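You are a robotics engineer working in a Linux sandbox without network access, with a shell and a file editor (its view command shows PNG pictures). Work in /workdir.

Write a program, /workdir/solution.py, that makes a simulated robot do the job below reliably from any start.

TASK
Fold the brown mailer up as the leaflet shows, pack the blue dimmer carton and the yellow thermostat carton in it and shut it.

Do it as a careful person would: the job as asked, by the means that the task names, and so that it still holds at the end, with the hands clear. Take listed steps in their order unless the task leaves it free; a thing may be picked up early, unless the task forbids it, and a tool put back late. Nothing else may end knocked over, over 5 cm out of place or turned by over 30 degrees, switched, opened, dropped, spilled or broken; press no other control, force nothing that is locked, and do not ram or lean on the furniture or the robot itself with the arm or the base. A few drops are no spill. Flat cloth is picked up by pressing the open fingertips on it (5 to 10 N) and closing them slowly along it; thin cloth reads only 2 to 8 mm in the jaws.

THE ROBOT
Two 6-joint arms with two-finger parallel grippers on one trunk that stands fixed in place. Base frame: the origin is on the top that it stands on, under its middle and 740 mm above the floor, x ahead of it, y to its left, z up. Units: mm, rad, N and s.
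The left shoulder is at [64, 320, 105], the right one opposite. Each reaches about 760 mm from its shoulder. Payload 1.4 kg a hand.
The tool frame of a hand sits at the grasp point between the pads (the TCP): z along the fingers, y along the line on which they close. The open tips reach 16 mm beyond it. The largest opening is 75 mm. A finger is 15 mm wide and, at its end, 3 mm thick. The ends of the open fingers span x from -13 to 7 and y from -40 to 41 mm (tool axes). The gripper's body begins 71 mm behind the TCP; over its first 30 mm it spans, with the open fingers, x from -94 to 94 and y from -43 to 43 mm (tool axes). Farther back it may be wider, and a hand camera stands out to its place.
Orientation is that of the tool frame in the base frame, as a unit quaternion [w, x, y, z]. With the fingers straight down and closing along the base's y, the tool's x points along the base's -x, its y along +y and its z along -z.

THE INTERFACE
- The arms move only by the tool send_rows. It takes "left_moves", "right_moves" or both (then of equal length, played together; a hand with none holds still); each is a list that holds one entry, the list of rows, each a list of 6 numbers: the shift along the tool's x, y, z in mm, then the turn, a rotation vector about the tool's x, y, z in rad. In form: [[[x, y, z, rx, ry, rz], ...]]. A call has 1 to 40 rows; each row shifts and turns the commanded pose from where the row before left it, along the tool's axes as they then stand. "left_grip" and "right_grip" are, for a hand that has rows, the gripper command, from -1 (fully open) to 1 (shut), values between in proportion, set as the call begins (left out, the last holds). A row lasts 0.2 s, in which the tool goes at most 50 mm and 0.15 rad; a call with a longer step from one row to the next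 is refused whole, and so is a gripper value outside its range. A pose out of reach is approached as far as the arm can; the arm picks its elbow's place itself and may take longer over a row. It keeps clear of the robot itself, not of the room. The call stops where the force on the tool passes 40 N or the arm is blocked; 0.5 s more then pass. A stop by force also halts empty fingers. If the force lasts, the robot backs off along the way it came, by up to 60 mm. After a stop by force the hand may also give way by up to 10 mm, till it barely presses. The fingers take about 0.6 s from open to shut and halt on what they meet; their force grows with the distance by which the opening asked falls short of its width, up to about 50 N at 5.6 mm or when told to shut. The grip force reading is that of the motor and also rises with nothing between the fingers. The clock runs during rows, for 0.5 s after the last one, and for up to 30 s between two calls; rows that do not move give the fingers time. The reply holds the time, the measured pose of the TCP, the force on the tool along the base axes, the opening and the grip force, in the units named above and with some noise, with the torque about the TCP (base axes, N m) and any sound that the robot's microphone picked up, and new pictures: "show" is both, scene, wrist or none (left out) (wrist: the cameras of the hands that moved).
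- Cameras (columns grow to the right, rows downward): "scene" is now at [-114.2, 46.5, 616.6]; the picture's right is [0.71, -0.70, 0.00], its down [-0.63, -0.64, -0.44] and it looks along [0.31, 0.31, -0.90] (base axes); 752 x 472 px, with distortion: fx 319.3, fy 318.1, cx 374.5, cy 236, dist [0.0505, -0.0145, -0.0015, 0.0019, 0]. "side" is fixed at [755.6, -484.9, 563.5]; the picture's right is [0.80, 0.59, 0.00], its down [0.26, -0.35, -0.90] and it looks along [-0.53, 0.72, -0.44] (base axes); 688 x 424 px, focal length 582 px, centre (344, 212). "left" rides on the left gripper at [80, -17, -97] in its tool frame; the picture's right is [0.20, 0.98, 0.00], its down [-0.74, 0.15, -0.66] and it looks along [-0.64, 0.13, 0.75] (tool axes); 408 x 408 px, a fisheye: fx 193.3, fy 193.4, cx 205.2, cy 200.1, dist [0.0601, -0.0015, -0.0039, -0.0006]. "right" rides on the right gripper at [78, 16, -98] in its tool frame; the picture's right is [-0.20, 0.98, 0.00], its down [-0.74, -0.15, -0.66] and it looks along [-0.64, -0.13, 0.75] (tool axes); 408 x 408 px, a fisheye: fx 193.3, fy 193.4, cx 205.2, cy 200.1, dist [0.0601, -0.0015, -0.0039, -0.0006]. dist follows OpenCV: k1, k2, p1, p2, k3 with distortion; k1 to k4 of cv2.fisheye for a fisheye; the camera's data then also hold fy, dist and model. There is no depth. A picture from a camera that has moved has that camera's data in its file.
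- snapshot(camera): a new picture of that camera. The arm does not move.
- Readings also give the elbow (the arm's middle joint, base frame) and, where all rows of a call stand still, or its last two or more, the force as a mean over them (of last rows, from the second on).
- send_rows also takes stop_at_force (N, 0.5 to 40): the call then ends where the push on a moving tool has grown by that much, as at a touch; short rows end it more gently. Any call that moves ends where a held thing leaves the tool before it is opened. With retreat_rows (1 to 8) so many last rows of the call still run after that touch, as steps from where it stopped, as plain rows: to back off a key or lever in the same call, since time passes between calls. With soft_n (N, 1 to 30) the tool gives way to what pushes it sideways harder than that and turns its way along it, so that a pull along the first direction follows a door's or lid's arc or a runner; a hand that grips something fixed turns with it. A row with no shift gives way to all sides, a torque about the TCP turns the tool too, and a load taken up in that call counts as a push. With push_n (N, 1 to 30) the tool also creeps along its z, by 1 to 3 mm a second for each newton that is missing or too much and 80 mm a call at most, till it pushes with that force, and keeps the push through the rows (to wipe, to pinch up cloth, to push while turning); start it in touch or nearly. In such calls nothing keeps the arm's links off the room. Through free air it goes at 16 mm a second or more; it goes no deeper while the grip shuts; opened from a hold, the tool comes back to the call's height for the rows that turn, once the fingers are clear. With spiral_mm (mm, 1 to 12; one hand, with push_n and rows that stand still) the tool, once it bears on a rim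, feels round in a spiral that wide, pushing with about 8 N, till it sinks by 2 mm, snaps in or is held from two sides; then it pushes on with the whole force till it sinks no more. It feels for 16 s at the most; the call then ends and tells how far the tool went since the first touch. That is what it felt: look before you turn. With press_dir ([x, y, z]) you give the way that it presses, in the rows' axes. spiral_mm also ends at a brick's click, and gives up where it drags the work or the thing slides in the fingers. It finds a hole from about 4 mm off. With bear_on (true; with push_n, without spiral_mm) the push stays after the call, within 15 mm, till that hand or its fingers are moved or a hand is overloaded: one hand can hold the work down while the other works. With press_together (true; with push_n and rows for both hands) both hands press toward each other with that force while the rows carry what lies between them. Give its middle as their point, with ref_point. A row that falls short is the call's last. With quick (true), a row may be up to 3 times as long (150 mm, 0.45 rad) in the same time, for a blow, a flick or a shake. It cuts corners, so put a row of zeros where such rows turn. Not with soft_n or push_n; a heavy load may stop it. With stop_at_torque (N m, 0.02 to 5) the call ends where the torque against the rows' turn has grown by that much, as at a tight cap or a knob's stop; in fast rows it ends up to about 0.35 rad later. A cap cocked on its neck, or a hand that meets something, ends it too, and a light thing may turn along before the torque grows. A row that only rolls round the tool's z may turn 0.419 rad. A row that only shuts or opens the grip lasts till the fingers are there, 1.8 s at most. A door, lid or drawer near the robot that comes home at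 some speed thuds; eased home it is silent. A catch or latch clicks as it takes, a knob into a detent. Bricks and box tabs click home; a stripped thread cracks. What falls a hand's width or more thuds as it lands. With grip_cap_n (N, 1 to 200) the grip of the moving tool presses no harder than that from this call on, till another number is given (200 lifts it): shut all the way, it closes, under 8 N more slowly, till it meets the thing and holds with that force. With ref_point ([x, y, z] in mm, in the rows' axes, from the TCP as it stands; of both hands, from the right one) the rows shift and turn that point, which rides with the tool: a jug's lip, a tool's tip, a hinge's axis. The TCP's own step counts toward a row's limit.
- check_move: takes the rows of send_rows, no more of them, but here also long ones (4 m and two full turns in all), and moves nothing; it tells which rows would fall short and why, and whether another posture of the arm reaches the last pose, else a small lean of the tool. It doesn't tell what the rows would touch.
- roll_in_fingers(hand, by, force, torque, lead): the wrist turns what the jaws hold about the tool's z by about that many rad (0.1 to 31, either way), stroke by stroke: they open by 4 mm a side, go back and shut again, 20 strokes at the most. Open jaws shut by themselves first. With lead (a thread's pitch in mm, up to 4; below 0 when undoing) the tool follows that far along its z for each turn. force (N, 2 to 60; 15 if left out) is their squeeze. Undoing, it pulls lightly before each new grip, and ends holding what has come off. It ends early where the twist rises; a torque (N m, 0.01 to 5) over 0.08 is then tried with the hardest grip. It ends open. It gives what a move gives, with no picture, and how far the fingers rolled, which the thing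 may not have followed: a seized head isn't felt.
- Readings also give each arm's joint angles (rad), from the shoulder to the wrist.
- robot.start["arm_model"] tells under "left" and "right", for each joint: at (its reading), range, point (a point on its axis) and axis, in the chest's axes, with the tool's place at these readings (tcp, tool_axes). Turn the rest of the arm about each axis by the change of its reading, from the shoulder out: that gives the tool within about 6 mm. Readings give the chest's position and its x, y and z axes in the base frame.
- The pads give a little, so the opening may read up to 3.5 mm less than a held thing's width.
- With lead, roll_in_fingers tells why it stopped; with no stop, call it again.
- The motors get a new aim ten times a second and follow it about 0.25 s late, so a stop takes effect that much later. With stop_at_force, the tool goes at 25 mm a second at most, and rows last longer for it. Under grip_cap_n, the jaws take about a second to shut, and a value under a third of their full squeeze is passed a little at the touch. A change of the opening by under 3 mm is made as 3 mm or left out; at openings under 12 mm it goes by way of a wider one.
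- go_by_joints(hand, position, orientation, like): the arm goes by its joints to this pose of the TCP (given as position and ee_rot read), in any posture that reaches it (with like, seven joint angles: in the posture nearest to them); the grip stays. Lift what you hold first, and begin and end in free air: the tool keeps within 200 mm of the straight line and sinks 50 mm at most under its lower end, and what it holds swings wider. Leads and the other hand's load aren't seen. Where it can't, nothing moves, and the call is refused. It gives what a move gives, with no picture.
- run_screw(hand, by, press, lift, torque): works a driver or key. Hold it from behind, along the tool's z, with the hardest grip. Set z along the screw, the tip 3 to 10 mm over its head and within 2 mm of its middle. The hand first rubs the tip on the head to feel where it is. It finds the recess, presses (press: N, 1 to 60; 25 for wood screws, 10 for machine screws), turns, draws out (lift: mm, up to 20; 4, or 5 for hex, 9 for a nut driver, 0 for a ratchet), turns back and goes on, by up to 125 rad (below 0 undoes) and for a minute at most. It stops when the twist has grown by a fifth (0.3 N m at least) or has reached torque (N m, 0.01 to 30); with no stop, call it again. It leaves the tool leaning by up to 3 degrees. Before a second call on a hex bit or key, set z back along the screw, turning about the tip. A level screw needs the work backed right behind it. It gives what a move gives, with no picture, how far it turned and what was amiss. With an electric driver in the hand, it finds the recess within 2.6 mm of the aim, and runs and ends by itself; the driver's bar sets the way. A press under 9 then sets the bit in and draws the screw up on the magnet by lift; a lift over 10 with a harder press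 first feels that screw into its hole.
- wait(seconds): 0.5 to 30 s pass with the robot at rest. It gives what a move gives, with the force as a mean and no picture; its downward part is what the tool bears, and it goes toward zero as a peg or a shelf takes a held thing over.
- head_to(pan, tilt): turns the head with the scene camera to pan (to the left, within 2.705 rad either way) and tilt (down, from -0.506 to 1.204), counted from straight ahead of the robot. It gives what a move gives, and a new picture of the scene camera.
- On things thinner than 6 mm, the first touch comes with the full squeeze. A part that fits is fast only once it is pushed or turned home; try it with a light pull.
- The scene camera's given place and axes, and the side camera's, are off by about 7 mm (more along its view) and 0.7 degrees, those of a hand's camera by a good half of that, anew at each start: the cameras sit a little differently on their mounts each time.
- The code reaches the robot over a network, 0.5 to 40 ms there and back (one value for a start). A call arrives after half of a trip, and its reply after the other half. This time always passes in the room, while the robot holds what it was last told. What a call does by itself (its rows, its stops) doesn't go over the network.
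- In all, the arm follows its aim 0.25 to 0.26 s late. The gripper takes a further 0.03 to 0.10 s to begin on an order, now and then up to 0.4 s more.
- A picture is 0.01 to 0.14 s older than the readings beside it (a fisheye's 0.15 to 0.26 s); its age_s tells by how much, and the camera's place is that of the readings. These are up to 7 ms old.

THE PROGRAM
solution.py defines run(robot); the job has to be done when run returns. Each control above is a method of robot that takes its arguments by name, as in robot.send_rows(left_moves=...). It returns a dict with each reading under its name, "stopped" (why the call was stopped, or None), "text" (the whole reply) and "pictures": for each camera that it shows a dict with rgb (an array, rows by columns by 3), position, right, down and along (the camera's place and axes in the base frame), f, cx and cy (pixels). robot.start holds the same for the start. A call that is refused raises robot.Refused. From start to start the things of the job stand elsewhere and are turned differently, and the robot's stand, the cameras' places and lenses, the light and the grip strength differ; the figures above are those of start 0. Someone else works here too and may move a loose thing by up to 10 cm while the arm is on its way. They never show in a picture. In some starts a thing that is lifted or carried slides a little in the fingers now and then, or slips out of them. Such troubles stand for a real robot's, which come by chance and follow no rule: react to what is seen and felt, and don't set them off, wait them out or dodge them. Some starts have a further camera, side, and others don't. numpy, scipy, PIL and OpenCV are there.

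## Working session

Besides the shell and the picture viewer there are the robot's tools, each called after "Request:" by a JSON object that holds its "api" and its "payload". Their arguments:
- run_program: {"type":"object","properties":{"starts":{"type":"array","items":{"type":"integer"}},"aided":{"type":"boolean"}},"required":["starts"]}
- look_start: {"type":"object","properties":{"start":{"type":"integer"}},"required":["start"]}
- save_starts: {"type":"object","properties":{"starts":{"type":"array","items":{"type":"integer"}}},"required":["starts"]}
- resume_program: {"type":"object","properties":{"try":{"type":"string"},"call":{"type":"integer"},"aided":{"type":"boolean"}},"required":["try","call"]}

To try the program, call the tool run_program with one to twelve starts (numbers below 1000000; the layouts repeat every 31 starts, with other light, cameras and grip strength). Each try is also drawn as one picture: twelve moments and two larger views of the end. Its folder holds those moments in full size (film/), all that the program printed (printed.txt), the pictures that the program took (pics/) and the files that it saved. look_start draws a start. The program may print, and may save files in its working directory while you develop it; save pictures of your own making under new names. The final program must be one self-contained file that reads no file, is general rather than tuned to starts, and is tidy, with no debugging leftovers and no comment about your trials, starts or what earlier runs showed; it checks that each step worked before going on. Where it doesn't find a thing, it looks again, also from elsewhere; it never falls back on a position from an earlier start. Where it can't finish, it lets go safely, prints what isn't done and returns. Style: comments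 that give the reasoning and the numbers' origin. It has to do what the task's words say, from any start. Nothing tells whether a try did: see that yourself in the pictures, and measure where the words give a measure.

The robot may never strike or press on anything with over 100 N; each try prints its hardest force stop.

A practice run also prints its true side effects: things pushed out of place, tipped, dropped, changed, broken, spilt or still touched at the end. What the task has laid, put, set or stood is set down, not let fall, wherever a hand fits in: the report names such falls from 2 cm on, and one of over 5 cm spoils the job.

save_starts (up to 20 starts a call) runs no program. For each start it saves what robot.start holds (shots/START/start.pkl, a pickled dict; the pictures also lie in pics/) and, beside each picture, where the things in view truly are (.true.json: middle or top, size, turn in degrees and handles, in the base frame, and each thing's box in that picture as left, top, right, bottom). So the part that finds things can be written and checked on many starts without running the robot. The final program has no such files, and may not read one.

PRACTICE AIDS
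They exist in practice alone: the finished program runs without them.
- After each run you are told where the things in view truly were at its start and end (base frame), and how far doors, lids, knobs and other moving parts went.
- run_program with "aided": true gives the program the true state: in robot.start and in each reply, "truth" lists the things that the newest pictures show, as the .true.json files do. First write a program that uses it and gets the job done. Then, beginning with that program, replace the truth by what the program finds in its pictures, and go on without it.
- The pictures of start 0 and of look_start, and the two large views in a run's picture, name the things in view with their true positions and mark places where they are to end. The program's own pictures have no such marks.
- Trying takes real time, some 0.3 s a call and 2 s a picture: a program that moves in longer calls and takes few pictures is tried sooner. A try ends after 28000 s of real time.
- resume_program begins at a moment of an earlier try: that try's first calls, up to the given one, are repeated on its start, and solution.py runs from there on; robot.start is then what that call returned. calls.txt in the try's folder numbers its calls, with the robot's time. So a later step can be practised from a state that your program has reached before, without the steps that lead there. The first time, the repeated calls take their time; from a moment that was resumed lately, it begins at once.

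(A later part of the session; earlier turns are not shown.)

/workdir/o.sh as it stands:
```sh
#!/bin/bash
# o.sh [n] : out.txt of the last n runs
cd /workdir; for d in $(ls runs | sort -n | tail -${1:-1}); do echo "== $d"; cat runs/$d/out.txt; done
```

```bash
cd /workdir; ./o.sh 60 | sed 's/ r[bf]e=[0-9]*//g; s/ r[io]w=[0-9]*//g; s/ rwt=[0-9]*//' | cut -c1-220
```

```text
== 003_start22
== 004_start27
== 005_start27
== 006_start27
1 over: l [128.9 -85.4  73.1] e[ 0.9 -0.4  0.7] F[1.3 2.6 0.6] w75.0 r [-11.6 -84.6  39.7] e[-1.6  0.4 -0.3] F[ 2.4 -3.6  0.7] w0.0 | M[246.0, -106.0, 2.0] 86.0 t0 
2 press: r [-10.6 -85.4  12.1] e[-0.6 -0.4  2.1] F[-0.6  0.2  1.5] w0.0 | M[246.0, -106.0, 2.0] 86.0 t0 
3 press: r [-10.5 -85.3   7.4] e[-0.5 -0.3  2.4] F[-0.6  0.1  1.1] w0.0 | M[246.0, -106.0, 2.0] 86.0 t0 
4 press: r [-10.3 -85.3   6.5] e[-0.3 -0.3  6.5] F[ 0.1 -0.5  4.7] w0.0 | M[246.0, -106.0, 2.0] 86.0 t0 
5 press: r [-10.6 -85.6   6.1] e[-0.6 -0.6 11.1] F[ 1.  -1.7  8.9] w0.0 | M[246.0, -106.0, 2.0] 86.0 t0 
6 press: r [-10.2 -85.3   5.7] e[-0.2 -0.3 15.7] F[-0.  -0.7 11. ] w0.0 | M[246.0, -106.0, 2.0] 86.0 t0 
7 down: l [128.2 -86.2  33.7] e[ 0.1 -1.2  1.3] F[ 0.1 -0.4  1.6] w75.0 | M[246.0, -106.0, 2.0] 86.0 t0 
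8 down: l [128.8 -85.6  28.7] e[ 0.7 -0.6  1.3] F[ 0.4 -0.1  1.2] w75.0 | M[246.0, -106.0, 2.0] 86.0 t0 
9 down: l [128.9 -85.9  23. ] e[ 0.8 -0.9  0.6] F[-0.7 -1.6  1.5] w75.0 | M[246.0, -106.0, 2.0] 86.0 t0 
10 down: l [128.6 -85.9  20.9] e[ 0.6 -0.9  1.5] F[0.6 1.5 1.2] w75.0 | M[246.0, -106.0, 2.0] 86.0 t0 
11 in: l [119.6 -84.5  20.7] e[1.6 0.5 0.3] F[ 1.9  4.  -0.2] w75.0 | M[246.0, -106.0, 2.0] 86.0 t0 
12 in: l [115.6 -83.4  20.8] e[1.6 1.6 0.4] F[ 2.   3.3 -0. ] w75.0 | M[246.0, -106.0, 2.0] 86.0 t0 
13 in: l [111.9 -83.   21.2] e[0.8 2.  0.8] F[2.4 3.7 0.1] w75.0 | M[246.0, -106.0, 2.0] 86.0 t0 
14 in: l [111.4 -83.1  21.1] e[3.3 1.9 0.8] F[2.5 1.3 0.5] w75.0 | M[246.0, -106.0, 2.0] 86.0 t0 
16 up: l [109.1 -84.8  24.8] e[ 1.3  0.2 -1.9] F[ 1.4  2.  -1.5] w75.0 | M[246.0, -106.0, 2.0] 86.0 t0 
17 up: l [108.7 -85.1  27.6] e[ 1.4 -0.1 -3.4] F[ 0.7  0.4 -1.8] w75.0 | M[246.0, -106.0, 2.0] 86.0 t0 
18 up: l [107.  -84.5  30.8] e[ 0.6  0.5 -4.5] F[ 0.3 -0.1 -2.6] w75.0 | M[246.0, -106.0, 2.0] 86.0 t0 
19 up: l [105.9 -84.2  35.2] e[ 0.8  0.8 -4.3] F[-0.  -1.7 -1.4] w75.0 | M[246.0, -106.0, 2.0] 86.0 t0 
20 up: l [101.6 -84.5  43.7] e[ 0.3  0.5 -3.7] F[ 0.1  0.1 -2.2] w75.0 | M[246.0, -106.0, 2.0] 86.0 t0 
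21 under: l [ 94.4 -83.7  42. ] e[1.7 1.3 1.6] F[2.3 3.4 0.3] w75.0 | M[246.0, -106.0, 2.0] 86.0 t0 
22 fold: l [ 84.6 -84.4  56.9] e[ 3.   0.6 -2.8] F[ 3.1  4.5 -1.5] w75.0 | M[246.0, -106.0, 2.0] 86.0 t0 
23 back: l [ 97.4 -84.6  40. ] e[-0.   0.4 -1.1] F[-1.1 -1.2  1.1] w75.0 | M[246.0, -106.0, 2.0] 86.0 t0 
24 wait: | M[246.0, -106.0, 2.0] 86.0 t0 
25 fold: l [ 85.2 -83.6  59. ] e[23.2  0.3 -6.4] F[10.4  4.5 -0.2] w74.3 | M[247.0, -107.0, 2.0] 86.0 t0 
26 back: l [ 98.7 -83.7  38.8] e[ 0.4  0.3 -2.3] F[-1.1 -1.9  1. ] w75.0 | M[247.0, -107.0, 2.0] 86.0 t0 
27 wait: | M[247.0, -107.0, 2.0] 86.0 t0 
fold STOP head pan, tilt: [-0.098, 1.098]
28 fold: l [ 84.8 -82.9  58.6] e[0. 0. 0.] F[11.4  6.2  1.6] w74.3 | M[247.0, -107.0, 2.0] 86.0 t0 
back STOP head pan, tilt: [-0.098, 1.098]
29 back: l [ 84.7 -82.9  58.7] e[0. 0. 0.] F[10.6  4.1 -0.5] w74.3 | M[247.0, -107.0, 2.0] 86.0 t0 
30 wait: | M[247.0, -107.0, 2.0] 86.0 t0 
fold STOP head pan, tilt: [-0.098, 1.098]
31 fold: l [ 81.8 -83.8  52.9] e[0. 0. 0.] F[ 7.5  2.7 -1.3] w74.3 | M[247.0, -108.0, 2.0] 86.0 t0 
back STOP head pan, tilt: [-0.098, 1.098]
32 back: l [ 81.8 -83.8  52.9] e[0. 0. 0.] F[ 8.4  2.3 -1.2] w74.3 | M[247.0, -108.0, 2.0] 86.0 t0 
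33 wait: | M[247.0, -108.0, 2.0] 86.0 t0 
34 away: l [108.2 -85.5  99.1] e[-20.8  -1.6   6.7] F[-0.6  1.2 -2. ] w75.0 | M[247.0, -107.0, 2.0] 86.0 t0 
35 wait: | M[247.0, -107.0, 2.0] 86.0 t0 
== 007_start27
1 over: l [128.8 -85.7  71.5] e[ 0.7 -0.7 -0.9] F[2.3 2.6 1.7] w75.0 r [-76.6 -85.   39.6] e[-1.6  0.  -0.4] F[-1.3  0.4 -1.5] w0.0 | M[246.0, -106.0, 2.0] 86.0 t0 
2 press: r [-75.4 -85.7   6. ] e[-0.4 -0.7 18. ] F[-1.8  1.4 15. ] w0.0 | M[246.0, -106.0, 2.0] 86.0 t0 
3 down: l [128.5 -86.   29. ] e[ 0.4 -1.   1.6] F[-0.1 -1.4  2.1] w75.0 | M[246.0, -106.0, 2.0] 86.0 t0 
4 down: l [129.  -85.8  23.9] e[ 1.  -0.8  1.5] F[0.5 1.3 1.5] w75.0 | M[246.0, -106.0, 2.0] 86.0 t0 
5 down: l [128.8 -85.8  19.9] e[ 0.7 -0.8  1.5] F[-0.1 -0.6  1.7] w75.0 | M[246.0, -106.0, 2.0] 86.0 t0 
6 down: l [128.9 -86.1  19. ] e[ 0.8 -1.1  4.6] F[1.  1.  3.9] w75.0 | M[246.0, -106.0, 2.0] 86.0 t0 
7 in: l [117.6 -84.6  19.2] e[4.6 0.4 2.9] F[4.  5.  2.1] w75.0 | M[246.0, -106.0, 2.0] 86.0 t0 
8 in: l [114.5 -84.8  19. ] e[6.5 0.2 2.6] F[4.3 4.3 1.9] w75.0 | M[246.0, -106.0, 2.0] 86.0 t0 
9 in: l [111.3 -85.7  18.8] e[ 8.2 -0.7  2.4] F[4.4 3.2 2.4] w75.0 | M[246.0, -106.0, 2.0] 86.0 t0 
10 in: l [110.7 -86.   18.7] e[12.7 -1.   2.3] F[6.2 1.6 3.6] w75.0 | M[246.0, -106.0, 2.0] 86.0 t0 
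11 in: l [109.7 -86.2  17.9] e[16.7 -1.2  1.5] F[8.5 4.2 3.9] w75.0 | M[246.0, -106.0, 2.0] 86.0 t0 
13 up: l [109.8 -86.2  18. ] e[16.7 -1.2 -1.4] F[7.3 4.1 0.8] w75.0 | M[246.0, -106.0, 2.0] 86.0 t0 
14 up: l [109.8 -86.1  18.5] e[16.7 -1.1 -3.9] F[ 7.   4.5 -0.1] w75.0 | M[246.0, -106.0, 2.0] 86.0 t0 
15 up: l [109.7 -86.2  20.4] e[16.6 -1.2 -4.9] F[ 6.6  3.6 -0.2] w75.0 | M[246.0, -106.0, 2.0] 86.0 t0
16 up: l [109.4 -86.1  21.8] e[16.3 -1.1 -6.6] F[ 6.6  2.9 -0.8] w75.0 | M[246.0, -106.0, 2.0] 86.0 t0
17 up: l [110.6 -86.2  23.1] e[16.6 -1.3 -9.3] F[ 4.9  1.  -1.8] w75.0 | M[246.0, -107.0, 2.0] 86.0 t0
18 up: l [101.7 -81.8  28.8] e[ 7.6  3.1 -8.6] F[ 1.2  0.  -1.4] w75.0 | M[246.0, -107.0, 2.0] 86.0 t0 
19 under: l [ 95.5 -84.7  34.7] e[ 4.4  0.2 -7.7] F[ 0.7  1.3 -1.2] w75.0 | M[246.0, -107.0, 2.0] 86.0 t0 
20 fold: l [ 79.5 -85.8  54.3] e[ 1.8 -0.8 -3.7] F[ 1.1  2.2 -1.5] w75.0 | M[246.0, -106.0, 2.0] 86.0 t0 
21 back: l [ 92.8 -84.6  38. ] e[ 0.3  0.4 -2.3] F[-1.  -1.5  1. ] w75.0 | M[246.0, -106.0, 2.0] 86.0 t0 
22 wait: | M[246.0, -106.0, 2.0] 86.0 t0 
23 fold: l [ 58.9 -84.7  64. ] e[0.8 0.3 0.6] F[ 2.6  3.7 -0.9] w75.0 | M[246.0, -106.0, 2.0] 86.0 t0 
24 back: l [ 92.6 -84.8  37.8] e[ 0.   0.2 -2.5] F[-1.8 -3.6  0.4] w75.0 | M[246.0, -106.0, 2.0] 86.0 t0 
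25 wait: | M[246.0, -106.0, 2.0] 86.0 t0 
26 fold: l [ 42.  -83.2  60.4] e[1.1 1.8 0.8] F[2.7 3.2 0. ] w75.0 | M[246.0, -106.0, 2.0] 86.0 t0 
27 back: l [ 92.5 -83.9  36.9] e[ 0.   0.1 -3.4] F[-1.6 -3.6  0.8] w75.0 | M[247.0, -106.0, 2.0] 86.0 t0 
28 wait: | M[247.0, -106.0, 2.0] 86.0 t0 
29 fold: l [ 30.9 -82.6  52. ] e[2.1 1.4 0.3] F[3.2 3.5 0.1] w75.0 | M[247.0, -106.0, 2.0] 86.0 t0 
30 back: l [ 92.8 -83.9  37.5] e[ 0.3  0.1 -2.7] F[-1.8 -3.3  0.4] w75.0 | M[247.0, -106.0, 2.0] 86.0 t0 
31 wait: | M[247.0, -106.0, 2.0] 86.0 t0 
32 away: l [128.1 -83.3  87.3] e[ 0.1  0.7 -5. ] F[-0.   1.9 -2.4] w75.0 | M[247.0, -106.0, 2.0] 86.0 t0 
33 wait: | M[247.0, -106.0, 2.0] 86.0 t0 
== 008_start27
1 over: r [-76.8 -84.4  39.2] e[-1.8  0.6 -0.8] F[-2.  -1.5  0.9] w0.0 | M[246.0, -106.0, 2.0] 86.0 t0 
press STOP stopped in row 4 (right hand): the force on the tool passed its limit at 40 N (the readings are from after the stop); the commanded pose is now the me
2 press: r [-75.  -84.4   8.4] e[0. 0. 0.] F[-0.6  0.5  0.1] w0.0 | M[247.0, -107.0, 2.0] 86.0 t0 
== o 0 15
3 over: l [120.7 -85.9  -0.5] e[ 0.8 -2.   6.5] F[-2.9 -4.9  4.1] w75.0 | M[247.0, -107.0, 2.0] 86.0 t0 
4 in: l [107.5 -85.4  -0.6] e[ 3.2 -0.7  5.4] F[7.5 8.7 0. ] w75.0 | M[242.0, -117.0, 2.0] 84.0 t0 
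5 up: l [102.4 -85.5  18.7] e[ 1.1 -0.8  0.7] F[ 3.9  4.1 -1.9] w75.0 | M[242.0, -117.0, 2.0] 84.0 t0 
6 away: l [137.2 -82.5  34.3] e[ 0.9  1.  -5.7] F[ 0.3  0.1 -2.6] w75.0 | M[242.0, -117.0, 2.0] 84.0 t0 
== o 10 15
7 over: l [134.5 -84.6   3.3] e[ 0.7 -1.   3.7] F[1.6 2.1 0.7] w75.0 | M[242.0, -117.0, 2.0] 84.0 t0 
8 in: l [114.3 -83.2   2.1] e[9.5 1.4 1.5] F[2.7 2.1 0.2] w75.0 | M[242.0, -117.0, 2.0] 84.0 t0 
9 up: l [106.2 -87.4  21.3] e[ 4.3 -2.7 -3.3] F[ 3.3  4.  -1.9] w75.0 | M[242.0, -117.0, 2.0] 84.0 t0 
10 away: l [138.8 -83.4  40.2] e[ 1.9  0.1 -6.4] F[ 0.7  1.3 -2.4] w75.0 | M[242.0, -117.0, 2.0] 84.0 t0 
== o 20 15
11 over: l [135.9 -85.1   9.9] e[ 0.3 -1.5  3.9] F[-0.4 -0.7  2.7] w75.0 | M[242.0, -117.0, 2.0] 84.0 t0 
12 in: l [116.5 -84.3   8.8] e[10.   0.3  1.8] F[7.3 9.1 0.5] w75.0 | M[242.0, -117.0, 2.0] 84.0 t0 
13 up: l [107.9 -86.8  26. ] e[ 4.3 -2.1 -5. ] F[ 1.9  2.6 -2.5] w75.0 | M[242.0, -117.0, 2.0] 84.0 t0 
14 away: l [139.6 -83.6  47.4] e[ 1.1 -0.1 -5.6] F[-0.3  0.7 -3. ] w75.0 | M[242.0, -117.0, 2.0] 84.0 t0 
== o 20 25
15 over: l [136.5 -85.3   9.5] e[ 1.  -1.8  3.5] F[ 0.5 -0.2  3.7] w75.0 | M[242.0, -117.0, 2.0] 84.0 t0 
16 in: l [106.2 -83.9   9.8] e[9.7 1.  2.8] F[2.5 2.1 1.2] w75.0 | M[242.0, -117.0, 2.0] 84.0 t0 
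17 up: l [101.3 -84.6  26.2] e[ 4.2 -1.4 -4.8] F[-0.4 -0.6 -2. ] w75.0 | M[242.0, -119.0, 2.0] 83.0 t0 
18 away: l [144.1 -80.   47. ] e[ 2.2  0.8 -6. ] F[ 0.7  2.3 -2.8] w75.0 | M[242.0, -119.0, 2.0] 83.0 t0 
== o 35 15
19 over: l [144.2 -81.7  19.2] e[ 0.7 -1.1  4.4] F[ 1.6 -0.1  4.1] w75.0 | M[242.0, -119.0, 2.0] 83.0 t0 
20 in: l [124.  -84.   19.3] e[ 9.4 -1.8  3.5] F[3.9 2.5 1.6] w75.0 | M[242.0, -119.0, 2.0] 83.0 t0 
21 up: l [114.9 -82.7  33.2] e[ 3.3 -0.4 -6.6] F[-0.   0.2 -2.8] w75.0 | M[242.0, -119.0, 2.0] 83.0 t0 
22 away: l [147.  -80.4  55.1] e[ 0.5  0.1 -6.7] F[-0.6 -1.4 -2.5] w75.0 | M[242.0, -119.0, 2.0] 83.0 t0 
== o 55 15
23 over: l [153.1 -80.5  28.9] e[ 0.3 -0.4  4.8] F[ 1.3 -2.   3.7] w74.8 | M[242.0, -119.0, 2.0] 83.0 t0 
24 in: l [125.5 -81.6  29.3] e[1.6 0.1 4.2] F[3.2 9.4 4.1] w75.0 | M[242.0, -119.0, 2.0] 83.0 t0 
25 up: l [121.5 -81.   45.4] e[ 0.6  0.9 -3.7] F[ 0.4  0.2 -2.3] w75.0 | M[242.0, -119.0, 2.0] 83.0 t0 
26 away: l [156.1 -78.9  66.2] e[ 0.2  1.1 -4.9] F[-0.6 -1.4 -2.5] w75.0 | M[242.0, -119.0, 2.0] 83.0 t0 
== c 0 15
left out of reach [342.2  51.7  40. ] [ -34.9   18.3   98.    63.2    2.7 -119. ] -0.017711306431727802
== c 10 15
27 over: l [177.3 -78.9  -2.8] e[-1.3 -0.1  4.9] F[ 1.6 -0.6  4.4] w0.0 | M[242.0, -119.0, 2.0] 83.0 t0 
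left out of reach [340.5  26.9  -6.9] [ -34.    20.6  108.9   44.9   11.3 -118.5] -0.009302422584378078
== y 0 15
28 over: l [176.5 -78.9  -3.8] e[-1.1  0.   3.2] F[-3.7 -7.5  1.2] w0.0 | M[242.0, -119.0, 2.0] 83.0 t0 
29 in: l [155.1 -78.8  -3.7] e[6.4 1.6 2.3] F[2.2 0.3 0.3] w0.0 | M[242.0, -119.0, 2.0] 83.0 t0 
30 up: l [148.9 -81.8  13.9] e[ 3.2 -1.3 -4.1] F[ 1.6  1.4 -1.8] w0.0 | M[242.0, -119.0, 2.0] 83.0 t0 
31 away: l [182.8 -78.7  35.1] e[ 2.2  0.1 -4.9] F[ 0.3 -0.  -2.6] w0.0 | M[242.0, -119.0, 2.0] 83.0 t0 
== y 30 15
32 over: l [177.6 -79.4  -3.4] e[ 0.4 -0.4  5.1] F[ 1.1 -0.6  3.7] w0.0 | M[242.0, -119.0, 2.0] 83.0 t0 
33 in: l [154.  -81.8  -2.9] e[ 5.8 -1.4  4.6] F[2.9 1.3 2.2] w0.0 | M[242.0, -119.0, 2.0] 83.0 t0 
34 up: l [147.7 -78.9  11.2] e[ 2.4  1.6 -5.3] F[ 0.3 -0.5 -2.9] w0.0 | M[242.0, -119.0, 2.0] 83.0 t0 
35 away: l [181.  -76.9  33.6] e[ 0.7  1.9 -4.9] F[-0.4  0.1 -2.6] w0.0 | M[242.0, -119.0, 2.0] 83.0 t0 
== 009_start27
1 over: r [-77.7 -84.6  13.1] e[-2.7  0.4 -0.9] F[-1.   2.5 -1.3] w0.0 | M[246.0, -106.0, 2.0] 86.0 t0 
2 press: r [-75.8 -85.9   5.5] e[-0.8 -0.9 21.5] F[-1.9  1.2 18.9] w0.0 | M[246.0, -106.0, 2.0] 86.0 t0 
== o 0 15
3 over: l [120.8 -87.2   9.3] e[ 1.8 -2.2  3.3] F[-0.8 -0.8  1.8] w75.0 | M[246.0, -106.0, 2.0] 86.0 t0 
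4 in: l [ 98.4 -86.7   0.5] e[ 8.4 -1.7  6.5] F[3.  1.6 1.5] w75.0 | M[246.0, -106.0, 2.0] 86.0 t0 
5 up: l [ 90.2 -87.6  16.7] e[ 3.2 -2.6 -1.3] F[ 4.8  5.1 -2.2] w75.0 | M[246.0, -106.0, 2.0] 86.0 t0 
6 away: l [124.6 -86.2  33.8] e[ 2.6 -1.2 -6.2] F[-1.4 -1.6 -1.8] w75.0 | M[246.0, -106.0, 2.0] 86.0 t0 
== o 10 15
7 over: l [120.7 -86.5  15.9] e[ 1.1 -1.5  3.3] F[-1.5 -1.1  1.8] w75.0 | M[246.0, -106.0, 2.0] 86.0 t0 
8 in: l [104.6 -84.4   1.5] e[14.   0.6  0.9] F[4.4 2.6 0.7] w75.0 | M[246.0, -106.0, 2.0] 86.0 t0 
9 up: l [101.8 -84.6  20.3] e[14.2  0.4 -4.3] F[ 5.2  3.4 -2.5] w75.0 | M[246.0, -106.0, 2.0] 86.0 t0
10 away: l [124.5 -84.7  40.1] e[ 1.9  0.3 -6.5] F[-0.1  0.2 -2.6] w75.0 | M[246.0, -106.0, 2.0] 86.0 t0
== o 20 15
11 over: l [122.2 -85.9  21.1] e[ 0.9 -0.9  2.1] F[-0.4 -0.4  1.4] w75.0 | M[246.0, -106.0, 2.0] 86.0 t0
12 in: l [105.4 -84.9   8.6] e[13.1  0.1  1.6] F[5.4 3.1 2.4] w75.0 | M[246.0, -106.0, 2.0] 86.0 t0
13 up: l [102.6 -85.3  24.7] e[13.3 -0.3 -6.3] F[ 3.4  1.7 -2.5] w75.0 | M[246.0, -106.0, 2.0] 86.0 t0
14 away: l [125.8 -83.8  46.5] e[ 1.5  1.2 -6.5] F[-0.4  0.  -2.8] w75.0 | M[246.0, -106.0, 2.0] 86.0 t0
== o 20 25
15 over: l [123.  -85.9  19.9] e[ 1.7 -0.9  0.9] F[-0.2 -1.6  2.2] w75.0 | M[246.0, -106.0, 2.0] 86.0 t0
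16 in: l [104.1 -86.    7.6] e[21.8 -1.   0.6] F[6.7 2.  2.4] w75.0 | M[246.0, -106.0, 2.0] 86.0 t0
17 up: l [100.9 -86.1  23.6] e[21.6 -1.1 -7.4] F[ 5.3  1.7 -2.2] w75.0 | M[246.0, -106.0, 2.0] 86.0 t0
18 away: l [126.4 -83.7  46.9] e[ 2.1  1.3 -6.1] F[-0.1  0.4 -2.9] w75.0 | M[246.0, -106.0, 2.0] 86.0 t0
== o 35 15
19 over: l [126.8 -86.2  29.1] e[ 0.9 -1.2  1.3] F[0.1 0.1 3.1] w75.0 | M[246.0, -106.0, 2.0] 86.0 t0
20 in: l [107.5 -85.3  18.7] e[10.7 -1.3  2.9] F[5.1 2.4 2.7] w75.0 | M[247.0, -106.0, 2.0] 86.0 t0
21 up: l [104.4 -85.   30.4] e[10.5 -0.  -9.4] F[ 3.6  0.9 -2.4] w75.0 | M[247.0, -106.0, 2.0] 86.0 t0
22 away: l [129.8 -83.6  55. ] e[ 0.9  1.4 -6.8] F[ 0.1  1.1 -2.9] w75.0 | M[247.0, -106.0, 2.0] 86.0 t0
== y 0 15
23 over: l [160.  -84.2   8.1] e[-0.   0.8  2.1] F[-1.  -1.1  1. ] w0.0 | M[247.0, -106.0, 2.0] 86.0 t0
24 in: l [145.8 -83.5  -4. ] e[14.8  1.5  2. ] F[5.6 1.8 0.9] w0.0 | M[247.0, -106.0, 2.0] 86.0 t0
25 up: l [140.8 -83.7  15. ] e[12.8  1.3 -3. ] F[ 4.   1.9 -2. ] w0.0 | M[247.0, -106.0, 2.0] 86.0 t0
26 away: l [165.1 -84.8  33.6] e[ 2.1  0.2 -6.4] F[ 0.2  0.2 -2.3] w0.0 | M[247.0, -106.0, 2.0] 86.0 t0
== y 30 15
27 over: l [160.4 -85.    4.7] e[ 0.8 -0.   0.2] F[ 0.  -0.1  2.1] w0.0 | M[247.0, -106.0, 2.0] 86.0 t0
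28 in: l [141.2 -84.5  -3.4] e[10.6  0.5  4.1] F[7.  3.4 3.2] w0.0 | M[247.0, -106.0, 2.0] 86.0 t0
29 up: l [139.8 -84.8   7. ] e[12.2  0.2 -9.5] F[ 4.3 -0.2 -2.8] w0.0 | M[247.0, -106.0, 2.0] 86.0 t0
30 away: l [164.  -83.2  32.1] e[ 1.4  1.8 -6.4] F[-0.6  0.6 -2.5] w0.0 | M[247.0, -106.0, 2.0] 86.0 t0
== o 50 15
31 over: l [133.3 -84.   36.5] e[0.7 1.  1.4] F[-0.1 -7.5  0. ] w74.5 | M[247.0, -106.0, 2.0] 86.0 t0
32 in: l [108.9 -85.8  27.1] e[ 5.3 -0.8  4. ] F[3.7 1.7 2.2] w74.5 | M[247.0, -106.0, 2.0] 86.0 t0
33 up: l [103.5 -83.2  39.3] e[ 2.9  1.8 -7.8] F[ 0.   0.1 -3.8] w74.5 | M[247.0, -106.0, 2.0] 86.0 t0
34 away: l [136.1 -83.3  63.7] e[ 0.6  1.7 -5.4] F[ 0.   0.1 -2.9] w74.5 | M[247.0, -106.0, 2.0] 86.0 t0
== 010_start27
1 over: r [-77.3 -84.9  12.7] e[-2.3  0.1 -1.3] F[-0.2 -4.8  0.5] w0.0 | M[246.0, -106.0, 2.0] 86.0 t0 
2 press: r [-76.1 -86.3   5.4] e[-1.1 -1.3 21.4] F[-2.   0.6 19.2] w0.0 | M[246.0, -106.0, 2.0] 86.0 t0 
3 over: l [122.4 -87.   18.5] e[ 2.1 -2.   2.6] F[-0.6 -0.8  1.8] w75.0 | M[246.0, -106.0, 2.0] 86.0 t0 
4 in: l [104.8 -84.8   4.8] e[16.5  0.2  1. ] F[5.1 1.7 1.4] w75.0 | M[246.0, -106.0, 2.0] 86.0 t0 
5 up: l [ 87.6 -86.8  39.9] e[ 4.3 -1.8 -5.9] F[ 1.3  1.4 -1.9] w75.0 | M[246.0, -106.0, 2.0] 86.0 t0
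6 under: l [ 94.3 -86.5  21. ] e[ 1.1 -1.5  3.1] F[-0.4 -1.9  2.1] w75.0 | M[246.0, -106.0, 2.0] 86.0 t0
7 fold60: l [ 71.2 -85.5  43.8] e[ 1.3 -0.5  0.8] F[ 2.5  2.9 -1.5] w75.0 | M[246.0, -106.0, 2.0] 86.0 t0
< truncated lines 176-912 >
...2 lfe=-15
STATE 207
211 follow [140.1 -15.   30.6] lag [ 5.4 -0.6 -3.3]: r [133.3 -14.2  34.7] e[  2.6   0.4 -10.3] F[ 1.9 -0.1 -2.6] w0 | M[291.0, -2.0] -90.0 t0 bw=80 fw=81 lbe=-12 lfe=-15
213 follow [127.3 -15.   44.8] lag [ 5.3 -0.8 -2. ]: r [127.5 -14.8  43.1] e[  4.3   1.5 -11.6] F[ 3.5  0.8 -0.8] w0 | M[291.0, -2.0] -90.0 t0 bw=78 fw=81 lbe=-12 lfe=-15
215 follow [110.4 -15.   53.8] lag [ 4.7 -1.1 -1.2]: r [111.1 -14.6  52.8] e[ 4.   2.4 -9.5] F[ 2.3  0.7 -1.1] w0 | M[291.0, -2.0] -90.0 t0 bw=75 fw=78 lbe=-12 lfe=-15
217 follow [ 95.3 -15.   56.5] lag [ 4.1 -0.3 -0. ]: r [ 96.2 -16.   55.2] e[ 3.1  1.6 -7.3] F[ 1.7 -0.9 -1.2] w0 | M[291.0, -2.0] -90.0 t0 bw=75 fw=78 lbe=-12 lfe=-15
220 rolled 52 56: r [ 79.5 -17.6  68.5] e[ 0.3  1.7 -4.3] F[ 2.9  1.7 -1. ] w52 | M[291.0, -2.0] -90.0 t0 bw=75 fw=77 lbe=-12 lfe=-15
223 rolled 52 52: r [ 66.4 -15.   62.8] e[-0.3  1.  -0.6] F[ 4.3 -2.7 -0.6] w52 | M[291.0, -2.0] -90.0 t0 bw=76 fw=78 lbe=-12 lfe=-15
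226 rolled 50 42: r [ 63.9 -13.7  50.8] e[ 6.9 -0.9  7.2] F[ 4.7 -1.5  5.1] w49 | M[291.0, -2.0] -90.0 t0 bw=76 fw=77 lbe=-12 lfe=-15
229 rolled 36 30: r [ 72.3 -13.   41.8] e[13.1 -0.8 11.3] F[ 5.5 -1.6 11.1] w34 | M[291.0, -2.0] -90.0 t0 bw=76 fw=77 lbe=-12 lfe=-15
232 rolled 18 26: r [ 80.8 -11.5  41.2] e[-5.2  3.5 15.2] F[ 0.7 -0.4 13. ] w24 | M[291.0, -2.0] -90.0 t0 bw=76 fw=77 lbe=-12 lfe=-15
235 rolled 0 26: r [ 81.7 -11.4  41.7] e[-8.3  3.6 15.7] F[-1.2  0.6 13. ] w23 | M[291.0, -2.0] -90.0 t0 bw=77 fw=78 lbe=-12 lfe=-15
STATE 236
calls 236 t 357.5 cpu 1
== 052_start8
221 ears: l [-178.9   -4.4   70. ] e[ 0.1 -3.4  0. ] F[ 1.3 -0.4 -0.3] w0 | M[292.0, -1.0] -90.0 t0 bw=62 fw=67 lbe=74 lfe=80
STATE 223
226 on ears: l [-77.1  14.5  57.5] e[12.9 14.  26.1] F[0.1 2.7 8.6] w75 | M[286.0, -1.0] -89.0 t0 bw=58 fw=82 lbe=76 lfe=81
228 drawn: l [-77.2  18.   55.6] e[25.2 23.9 43.6] F[-0.7  0.6 13.4] w58 | M[287.0, -1.0] -89.0 t4 bw=65 fw=81 lbe=74 lfe=80
230 drawn: l [-76.6  18.5  55.8] e[26.  24.7 47.6] F[-1.9 -0.9 16.8] w42 | M[287.0, -1.0] -89.0 t0 bw=68 fw=81 lbe=72 lfe=80
232 drawn: l [-77.7   2.8  52.4] e[24.9  9.1 47.1] F[-1.5 -2.9 17.6] w28 | M[287.0, -1.0] -89.0 t0 bw=90 fw=81 lbe=65 lfe=80
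234 held: l [-77.7   2.8  52.4] e[24.9  9.1 47.1] F[-1.5 -2.9 17.6] w28 | M[287.0, -1.0] -89.0 t0 bw=90 fw=81 lbe=65 lfe=80
STATE 235
239 follow [140.1 -15.   30.6] lag [ 4.6  1.4 -3.8]: r [136.8 -12.   35.3] e[ 3.7 -1.8 -9.6] F[ 1.3 -3.  -1. ] w0 | M[287.0, 1.0] -91.0 t1 bw=92 fw=81 lbe=69 lfe=80
241 follow [127.3 -15.   44.8] lag [ 6.   2.6 -3. ]: r [128.  -12.1  43.9] e[  3.3  -2.1 -10.4] F[ 3.3  0.5 -1.4] w0 | M[287.0, 1.0] -91.0 t1 bw=92 lbe=69 lfe=80
243 follow [110.4 -15.   53.8] lag [3.1 2.6 2.6]: r [116.6 -10.9  46.8] e[  6.4  -1.  -14.4] F[ 4.   1.8 -2. ] w0 | M[287.0, 1.0] -91.0 t1 bw=92 lbe=70 lfe=80
245 follow [ 95.3 -15.   56.5] lag [-0.1  2.4  7.1]: r [101.7 -11.3  50.9] e[  8.   -0.4 -15.3] F[ 4.5 -0.2 -1.5] w0 | M[287.0, 1.0] -91.0 t1 bw=92 lbe=70 lfe=80-20
248 rolled 52 56: r [103.8  -0.1  64. ] e[ 18.1  -2.3 -15.8] F[13.4  2.4  2.7] w52 | M[280.0, 9.0] -97.0 t9 bw=90 lbe=72 lfe=80 low=9 rlw=2-4
251 rolled 52 52: r [111.2   7.9  61.8] e[31.5  1.  -8.5] F[14.8 -0.3  4.3] w51 | M[279.0, 16.0] -98.0 t18 bw=87 fw=78 lbe=73 lfe=80 low=18-3
254 rolled 50 42: r [111.9  10.6  63.5] e[36.7  6.7 13. ] F[21.4 -1.1  2.8] w51 | M[283.0, 21.0] -97.0 t26 bw=84 fw=78 lbe=71 lfe=80 low=26 l=2
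257 rolled 36 30: r [107.5  11.2  56.3] e[28.4 14.5 25.8] F[16.2 -0.  14.2] w36 | M[286.0, 18.0] -95.0 t25 bw=84 fw=78 lbe=70 lfe=80 low=26 l=2
260 rolled 18 26: r [108.8  12.7  50.5] e[ 5.9 22.8 24.5] F[10.9 -0.2 10.1] w18 | M[289.0, 15.0] -93.0 t24 bw=84 fw=78 lbe=70 lfe=80 low=24
263 rolled 0 26: r [110.1  13.6  48.2] e[ 4.2 24.5 22.2] F[10.5 -0.6  8.8] w0 | M[290.0, 14.0] -93.0 t23 bw=84 fw=78 lbe=70 lfe=80 low=24
STATE 264
calls 264 t 403.7 cpu 1
== 053_start8
231 back: l [-31.5 -10.6   3.8] e[49.6 41.6 49.1] F[-0.9  0.4 19.4] w0 | M[291.0, -1.0] -90.0 t0 bw=88 fw=67 lbe=74 lfe=80 rlw=6
234 front: l [-31.6 -11.6   3.8] e[49.5 41.6 49.1] F[-0.5  1.7 18.9] w0 | M[292.0, -1.0] -90.0 t0 bw=81 fw=92 lbe=74 lfe=80
STATE 237
240 follow [-98.   4.  50.] lag [-0.4  2.  -2.2]: l [-97.6   1.5  52.8] e[ 0.4 -2.5  2.8] F[-1.3  0.5  1.2] w44 | M[292.0, -1.0] -90.0 t0 bw=81 fw=81 lbe=74 lfe=80
242 follow [-96.   4.  20.] lag [-0.1  2.6 -2.6]: l [-96.3   3.2  20.5] e[ 0.1 -2.7  2.7] F[ 0.5 -0.   0.4] w44 | M[292.0, -1.0] -90.0 t0 bw=81 fw=81 lbe=74 lfe=80
243 round ears: l [-96.3   3.2  20.5] e[ 0.1 -2.7  2.7] F[ 0.5 -0.   0.4] w44 | M[292.0, -1.0] -90.0 t0 bw=81 fw=81 lbe=74 lfe=80
246 gripped: l [-93.7   3.5  17.8] e[-0.6 -3.1  0.4] F[-3.4 -2.4 -0.7] w16 | M[292.0, -3.0] -90.0 t0 bw=81 fw=81 lbe=81 lfe=81
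248 drawn: l [-96.1   4.7  14.9] e[-0.1 -2.2  3.5] F[1.6 1.6 2.8] w3 | M[295.0, -6.0] -88.0 t0 bw=81 fw=81 lbe=86 lfe=85
250 drawn: l [-96.    4.2  13.1] e[-0.  -1.7  7.7] F[0.8 0.2 6.3] w3 | M[296.0, -6.0] -88.0 t0 bw=82 fw=82 lbe=86 lfe=86
252 drawn: l [-95.3   5.5   7.5] e[ 0.6 -0.5  8.1] F[0.8 0.  4.1] w3 | M[296.0, -6.0] -88.0 t0 bw=87 fw=88 lbe=87 lfe=87
255 held: l [-94.9   6.9   7.2] e[ 1.  -0.7 13.7] F[ 0.6 -0.6 10.4] w2 | M[296.0, -6.0] -87.0 t1 bw=87 fw=88 lbe=87 lfe=87
STATE 256
260 follow [140.1 -15.   30.6] lag [-0.1 -0.9  2.5]: r [141.5 -11.5  27.4] e[  9.9   1.5 -17.5] F[ 4.8 -2.2 -2.6] w0 | M[296.0, -5.0] -88.0 t2 bw=87 fw=88 lbe=90 lfe=89 low=2
262 follow [127.3 -15.   44.8] lag [-3.4 -0.6  9.1]: r [137.8 -12.9  36.6] e[ 14.1   2.3 -24. ] F[ 5.4 -0.9 -4.4] w0 | M[298.0, 0.0] -89.0 t3 bw=86 fw=87 lbe=92 lfe=92 low=3
264 follow [110.4 -15.   53.8] lag [3.1 0.7 4.3]: r [109.1 -12.3  59.9] e[  4.2   1.  -13.4] F[ 2.9  1.8 -1.5] w0 | M[297.0, 0.0] -90.0 t2 fw=87 lbe=92 lfe=93 low=2
266 follow [ 95.3 -15.   56.5] lag [5.  1.1 0.6]: r [ 99.6 -10.6  61.2] e[ 1.8  1.2 -6.5] F[0.3 4.3 0.1] w0 | M[296.0, 0.0] -90.0 t2 fw=87 lbe=92 lfe=93 low=2
269 rolled 52 56: r [106.   -9.2  60.2] e[ 13.4   5.9 -13. ] F[8.3 4.6 1.7] w51 | M[297.0, 6.0] -90.0 t2 bw=86 fw=87 lbe=94 lfe=94 low=2 rlw=5
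272 rolled 52 52: r [84.1 -9.6 63.9] e[-2.6  5.1  0.5] F[ 3.2 -0.9  0.7] w52 | M[299.0, 12.0] -90.0 t0 bw=86 fw=88 lbe=94 lfe=95 rlw=2
275 rolled 50 42: r [70.8 -8.4 44.2] e[-6.5  3.3  0.4] F[ 3.5 -2.6 -0. ] w52 | M[299.0, 12.0] -90.0 t0 bw=86 fw=88 lbe=94 lfe=95 rlw=2
278 rolled 36 30: r [74.5 -8.2 35.9] e[-4.1  4.1  5.7] F[ 1.8 -0.3  4.3] w36 | M[299.0, 12.0] -90.0 t0 bw=86 fw=88 lbe=94 lfe=95
281 rolled 18 26: r [84.9 -6.3 32.6] e[-19.8   7.2   6.6] F[-1.8 -0.9  3.3] w20 | M[299.0, 12.0] -90.0 t0 bw=86 fw=88 lbe=94 lfe=95
284 rolled 0 26: r [88.4 -7.4 33.8] e[-20.2   6.9   7.8] F[-2.3  0.5  5.8] w11 | M[300.0, 12.0] -90.0 t0 bw=86 fw=88 lbe=94 lfe=95 rlw=2
STATE 285
calls 285 t 431.2 cpu 1
== 054_start8
288 light: r [87.2 -8.3 33.3] e[-4.8  6.7  7.3] F[ 4.6 -1.9  4.1] w11 | M[300.0, 12.0] -90.0 t0 bw=86 fw=88 lbe=94 lfe=95
290 down: r [87.2 -8.3 33. ] e[-4.8  6.7 13. ] F[ 2.2 -0.8  9. ] w11 | M[300.0, 12.0] -90.0 t0 bw=87 fw=88 lbe=94 lfe=95
292 down: r [87.  -7.9 29.5] e[-5.   7.1 15.5] F[ 1.4 -0.2 10.9] w11 | M[300.0, 12.0] -90.0 t0 bw=87 fw=88 lbe=94 lfe=95
294 down: r [87.2 -7.5 25.9] e[-4.8  7.5 17.9] F[ 2.  -0.3 12.6] w11 | M[300.0, 12.0] -90.0 t0 bw=87 fw=88 lbe=94 lfe=95
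296 open 18: r [88.8 -9.1 29.9] e[-0.4  2.3 -0.1] F[ 3.1 -2.  -0.8] w18 | M[298.0, 9.0] -91.0 t0 bw=87 fw=88 lbe=94 lfe=95
299 open 40: r [ 87.9 -10.2  26.4] e[-1.4  1.3 -3.6] F[ 1.1 -0.8 -0.1] w40 | M[298.0, 9.0] -91.0 t0 bw=87 fw=88 lbe=94 lfe=95
calls 299 t 439.9 cpu 0
== 055_start8
302 low: r [ 88.4 -13.7   9.9] e[-1.6  1.3 -2.1] F[1.3 0.4 1.9] w30 | M[298.0, 9.0] -91.0 t0 bw=87 fw=88 lbe=94 lfe=95
304 pinch: r [ 87.6 -13.6   9.6] e[-1.4  1.4 -2.4] F[0.1 0.6 0.8] w8 | M[298.0, 8.0] -91.0 t0 bw=87 fw=88 lbe=94 lfe=94
    {'right front ear': (89.6, 34.0), 'right outer wall': (90.1, 2.0), 'right inner wall': (108.6, 67.0), 'right wall top': (71.6, 65.0), 'front wall': (87.6, 2.0), 'back wall': (86.6, 2.0)}
306 open: r [ 87.5 -13.4   9.8] e[-1.5  1.6 -2.2] F[-0.3  0.3  0.7] w30 | M[298.0, 8.0] -91.0 t0 bw=87 fw=88 lbe=94 lfe=94
    {'right front ear': (89.4, 34.0), 'right outer wall': (89.1, 2.0), 'right inner wall': (92.8, 66.0), 'right wall top': (77.2, 65.0), 'front wall': (87.6, 2.0), 'back wall': (86.6, 2.0)}
310 top: r [ 85.3 -15.2  67.1] e[-26.5  23.9  36.2] F[ 0.1 -0.4 21.8] w0 | M[298.0, 7.0] -91.0 t0 bw=87 fw=88 lbe=94 lfe=94 rlw=2
    {'right inner wall': (68.9, 58.0), 'right front ear': (85.1, 34.0), 'right wall top': (50.5, 51.0), 'right outer wall': (51.7, 2.0), 'right lid wing': (1.7, 120.0), 'front wall': (87.7, 2.0), 'back wall': (86.6, 2.0)
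313 up: r [ 84.9 -14.3  85.5] e[-3.1  0.7 -4.5] F[ 2.7 -0.8 -0.8] w0 | M[298.0, 7.0] -91.0 t0 bw=87 fw=88 lbe=94 lfe=94 rlw=2
    {'right inner wall': (64.0, 57.0), 'right wall top': (50.8, 50.0), 'right front ear': (84.9, 34.0), 'right outer wall': (50.3, 2.0), 'right lid wing': (1.7, 120.0), 'front wall': (87.7, 2.0), 'back wall': (86.6, 2.0)
calls 313 t 451.4 cpu 0
== 056_start8
303 pinch: r [ 87.7 -13.3  16.6] e[-1.3  1.7 -2.4] F[0.3 0.4 0.9] w8 | M[298.0, 8.0] -91.0 t0 bw=87 fw=88 lbe=94 lfe=94
    [90.0, 72.3, 107.9, 87.6, 86.6]
305 light: r [ 87.7 -13.3  16.6] e[-1.3  1.7 -2.4] F[0.3 0.1 0.5] w9 | M[298.0, 8.0] -91.0 t0 bw=87 fw=88 lbe=94 lfe=94
    [90.0, 72.4, 107.7, 87.6, 86.6]
307 down: r [ 87.4 -13.5  15.8] e[-1.6  1.5  5.8] F[-0.7  1.4  7.2] w9 | M[298.0, 8.0] -91.0 t0 bw=87 fw=88 lbe=94 lfe=94
    [90.0, 72.8, 107.4, 87.7, 86.6]
  ~~ call 308 : heard: click, click
309 down: r [ 87.2 -13.3  14.6] e[-1.8  1.8 10.6] F[-1.   0.5 11.7] w9 | M[298.0, 8.0] -91.0 t0 bw=87 fw=88 lbe=94 lfe=94
    [90.0, 79.9, 100.4, 87.7, 86.6]
311 down: r [ 87.4 -12.1   8. ] e[-1.6  2.9 10. ] F[ 0.7 -0.6  9.1] w9 | M[298.0, 8.0] -91.0 t0 bw=87 fw=88 lbe=94 lfe=95
    [90.0, 80.9, 99.5, 87.7, 86.6]
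313 open: r [ 88.9 -14.7   8.1] e[-0.1  0.3 -1.9] F[ 3.4 -2.4 -0.9] w30 | M[298.0, 8.0] -91.0 t0 bw=87 fw=88 lbe=94 lfe=95
    [89.6, 80.7, 98.6, 87.7, 86.6]
STATE 314
318 top: r [ 87.2 -14.3  67.9] e[-20.4  18.5  28.8] F[-0.5  0.  17.5] w0 | M[298.0, 8.0] -91.0 t0 bw=87 fw=88 lbe=94 lfe=95 rlw=2
    [90.4, 86.2, 94.2, 87.8, 86.7]
320 up: r [ 87.5 -13.7  87.7] e[-2.5  1.3 -2.3] F[ 1.7 -1.3 -1.4] w0 | M[298.0, 8.0] -91.0 t0 bw=87 fw=88 lbe=94 lfe=95 rlw=2
    [89.5, 86.2, 93.1, 87.8, 86.7]
STATE 321
calls 321 t 457.1 cpu 0
== 057_start8
329 ears free: l [-99.    1.2  87. ] e[-1.  -2.8 -3. ] F[ 0.5  0.5 -1.5] w40 | M[298.0, 8.0] -91.0 t0 bw=87 fw=88 lbe=74 lfe=81 rlw=2
337 lifted True: l [-208.3  -14.9   46.4] e[-42.8  -7.8  -1.8] F[-8.9  1.   4.1] w0 | M[297.0, 5.0] -91.0 t0 bw=87 fw=88 lbe=74 lfe=81 liw=33 lwt=13 rlw=2
339 prised: l [-249.3  -12.5   28.1] e[-1.3 -1.5  2.1] F[0.8 0.9 0.8] w0 | M[297.0, 5.0] -91.0 t0 bw=87 fw=88 lfe=81 liw=12 rlw=2
342 under: l [-176.7  -12.4   37.7] e[-3.  -1.3 -1.7] F[-2.4  2.  -0.6] w50 | M[297.0, 5.0] -91.0 t0 bw=87 fw=88 lbe=74 lfe=80 liw=17 low=7 lwt=5 rlw=2
345 twisted 12 55: l [-176.2  -13.1   40.6] e[-12.5   2.7  -7.3] F[-2.5  0.1 -5.6] w2 | M[297.0, 5.0] -91.0 t0 bw=87 fw=88 lbe=74 lfe=80 liw=26 low=16 lwt=11 rlw=2
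347 twisted 25 75: l [-163.   -14.    53.9] e[-47.1  -1.4 -14.6] F[-12.7   1.5   1.1] w2 | M[297.0, 5.0] -91.0 t0 bw=87 fw=88 lbe=74 lfe=80 liw=30 low=22 lwt=23 rlw=2
349 twisted 38 95: l [-154.1  -13.    66.1] e[-52.9  -6.2  -0.5] F[-18.6  -3.4  -0.7] w3 | M[301.0, -14.0] -92.0 t2 fw=88 lbe=75 lfe=80 liw=29 llw=-2 low=25 lwt=33 rlw=2
351 twisted 48 110: l [-145.   -11.    97.1] e[-49.   -2.3  38.2] F[-25.9  -1.8  12.6] w6 | M[303.0, -18.0] -93.0 t9 fw=88 lbe=76 lfe=80 liw=35 llw=-5 low=26 lwt=28 rlw=2
353 twisted 30 112: l [-147.3   -9.9   66.5] e[8.4 2.4 2.8] F[1.8 3.1 2.5] w2 | M[298.0, -8.0] -91.0 t0 bw=86 fw=88 lbe=78 lfe=82 liw=42 low=33 lwt=34
355 twisted 10 112: l [-157.   -10.2   45.4] e[6.7 2.1 3.5] F[1.8 2.3 2.7] w2 | M[298.0, -8.0] -91.0 t0 bw=86 fw=88 lbe=74 lfe=81 liw=61 low=13 lwt=35
359 released: l [-196.6  -14.8  104.6] e[-0.5 -2.6 -2.5] F[ 1.3 -0.3 -1.1] w45 | M[298.0, -7.0] -91.0 t0 bw=86 fw=88 lbe=74 lfe=81 liw=29 low=20 lwt=16 rlw=2
STATE 360
364 follow [140.1 -15.   30.6] lag [ 3.4  1.9 -4.7]: l [-135.8  -17.4   36.4] e[-5.7 -2.8 -9.4] F[-1.3  0.4 -3.4] w0 | M[298.0, -7.0] -91.0 t0 bw=85 fw=88 lbe=82 lfe=84 liw=28 low=45 lwt=16 rlw=2
366 follow [127.3 -15.   44.8] lag [ 3.6  3.6 -4.5]: l [-127.1  -17.1   44.7] e[-6.8 -3.2 -9.3] F[-1.7 -1.9 -2.9] w0 | M[298.0, -7.0] -91.0 t0 bw=85 fw=88 lbe=84 lfe=86 liw=28 low=57 lwt=16 rlw=2
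368 follow [110.4 -15.   53.8] lag [ 3.1  5.2 -3.1]: l [-111.1  -17.1   52. ] e[-6.6 -4.  -8. ] F[-2.1  0.7 -2. ] w0 | M[298.0, -7.0] -91.0 t0 bw=85 fw=88 lbe=87 lfe=88 liw=28 low=76 lwt=16 rlw=2
370 follow [ 95.3 -15.   56.5] lag [ 1.2  5.8 -1. ]: l [-97.7 -15.7  54. ] e[-7.4 -3.7 -6.6] F[-4.3 -0.2 -3.1] w0 | M[298.0, -7.0] -91.0 t0 bw=85 fw=88 lbe=90 lfe=90 liw=28 low=90 lwt=16 rlw=2
372 rolled 52 56: l [-117.7  -19.2   41.9] e[-38.5  -2.8 -29.4] F[-15.   -1.4  -1.7] w51 | M[299.0, -11.0] -92.0 t0 fw=88 lbe=92 lfe=94 liw=28 low=90 lwt=16 rlw=2
374 rolled 52 52: l [-121.3  -18.8   52.4] e[-54.   -5.7  -9. ] F[-16.2  -2.9   5.3] w51 | M[299.0, -11.0] -92.0 t0 bw=85 fw=88 lbe=96 lfe=102 liw=28 low=91 lwt=16 rlw=2
376 rolled 50 42: l [-123.   -17.9   62.3] e[-64.7  -8.1  20.6] F[-16.   -2.7  14.1] w51 | M[299.0, -11.0] -92.0 t0 fw=88 lbe=99 lfe=108 liw=28 low=91 lwt=18 rlw=2
378 rolled 36 30: l [-115.8  -17.2   59.9] e[-52.4  -2.   30.1] F[-11.6  -0.   20. ] w34 | M[299.0, -11.0] -92.0 t0 fw=88 lbe=98 lfe=106 liw=28 low=91 lwt=17 rlw=2
380 rolled 24 16: l [-119.5  -17.8   38.9] e[-35.8  -0.3  22.9] F[-6.3  1.8 16. ] w24 | M[299.0, -11.0] -92.0 t0 fw=88 lbe=96 lfe=102 liw=28 low=91 lwt=28 rlw=2
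382 pinched: l [-111.8  -21.4   25.7] e[-18.2  -3.7   7.7] F[-1.9  2.   6.4] w0 | M[299.0, -11.0] -92.0 t0 bw=85 fw=88 lbe=90 lfe=90 liw=28 low=90 lwt=23 rlw=2
385 stroked: l [-116.1  -22.6   16.4] e[-22.5  -4.9  18.4] F[-5.5 -0.1 13.1] w0 | M[299.0, -11.0] -92.0 t0 bw=86 fw=88 lbe=91 lfe=90 liw=28 low=90 lwt=24 rlw=2
388 pinched: l [-115.4  -24.1   19.5] e[-21.7  -6.4   1.5] F[-7.4 -3.8 -0.1] w0 | M[299.0, -11.0] -92.0 t0 bw=86 fw=88 lbe=90 lfe=90 liw=28 low=90 lwt=20 rlw=2
391 stroked: l [-115.5  -24.8   17.6] e[-21.8  -7.1  19.6] F[-5.8 -0.5 14.2] w0 | M[299.0, -11.0] -92.0 t0 bw=86 fw=88 lbe=91 lfe=90 liw=28 low=90 lwt=24 rlw=2
394 pinched: l [-116.7  -24.5   17.6] e[-23.   -6.8  -0.4] F[-7.9 -2.6 -0.4] w0 | M[299.0, -11.0] -92.0 t0 bw=86 fw=88 lbe=90 lfe=90 liw=28 low=90 lwt=20 rlw=2
397 stroked: l [-116.2  -24.7   16.4] e[-22.6  -7.   18.4] F[-5.8  0.8 15.6] w0 | M[299.0, -11.0] -92.0 t0 bw=86 fw=88 lbe=91 lfe=90 liw=28 low=90 lwt=24 rlw=2
403 pressed: l [-99.8 -20.8  88.7] e[-6.1 -3.1 -1.3] F[-2.6 -1.  -1.6] w0 | M[299.0, -11.0] -92.0 t0 fw=88 lbe=88 lfe=88 liw=29 low=79 lwt=18 rlw=2
STATE 409
calls 410 t 553.6 cpu 1cat: runs/003_start22/out.txt: No such file or directory
cat: runs/004_start27/out.txt: No such file or directory
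cat: runs/005_start27/out.txt: No such file or directory
```

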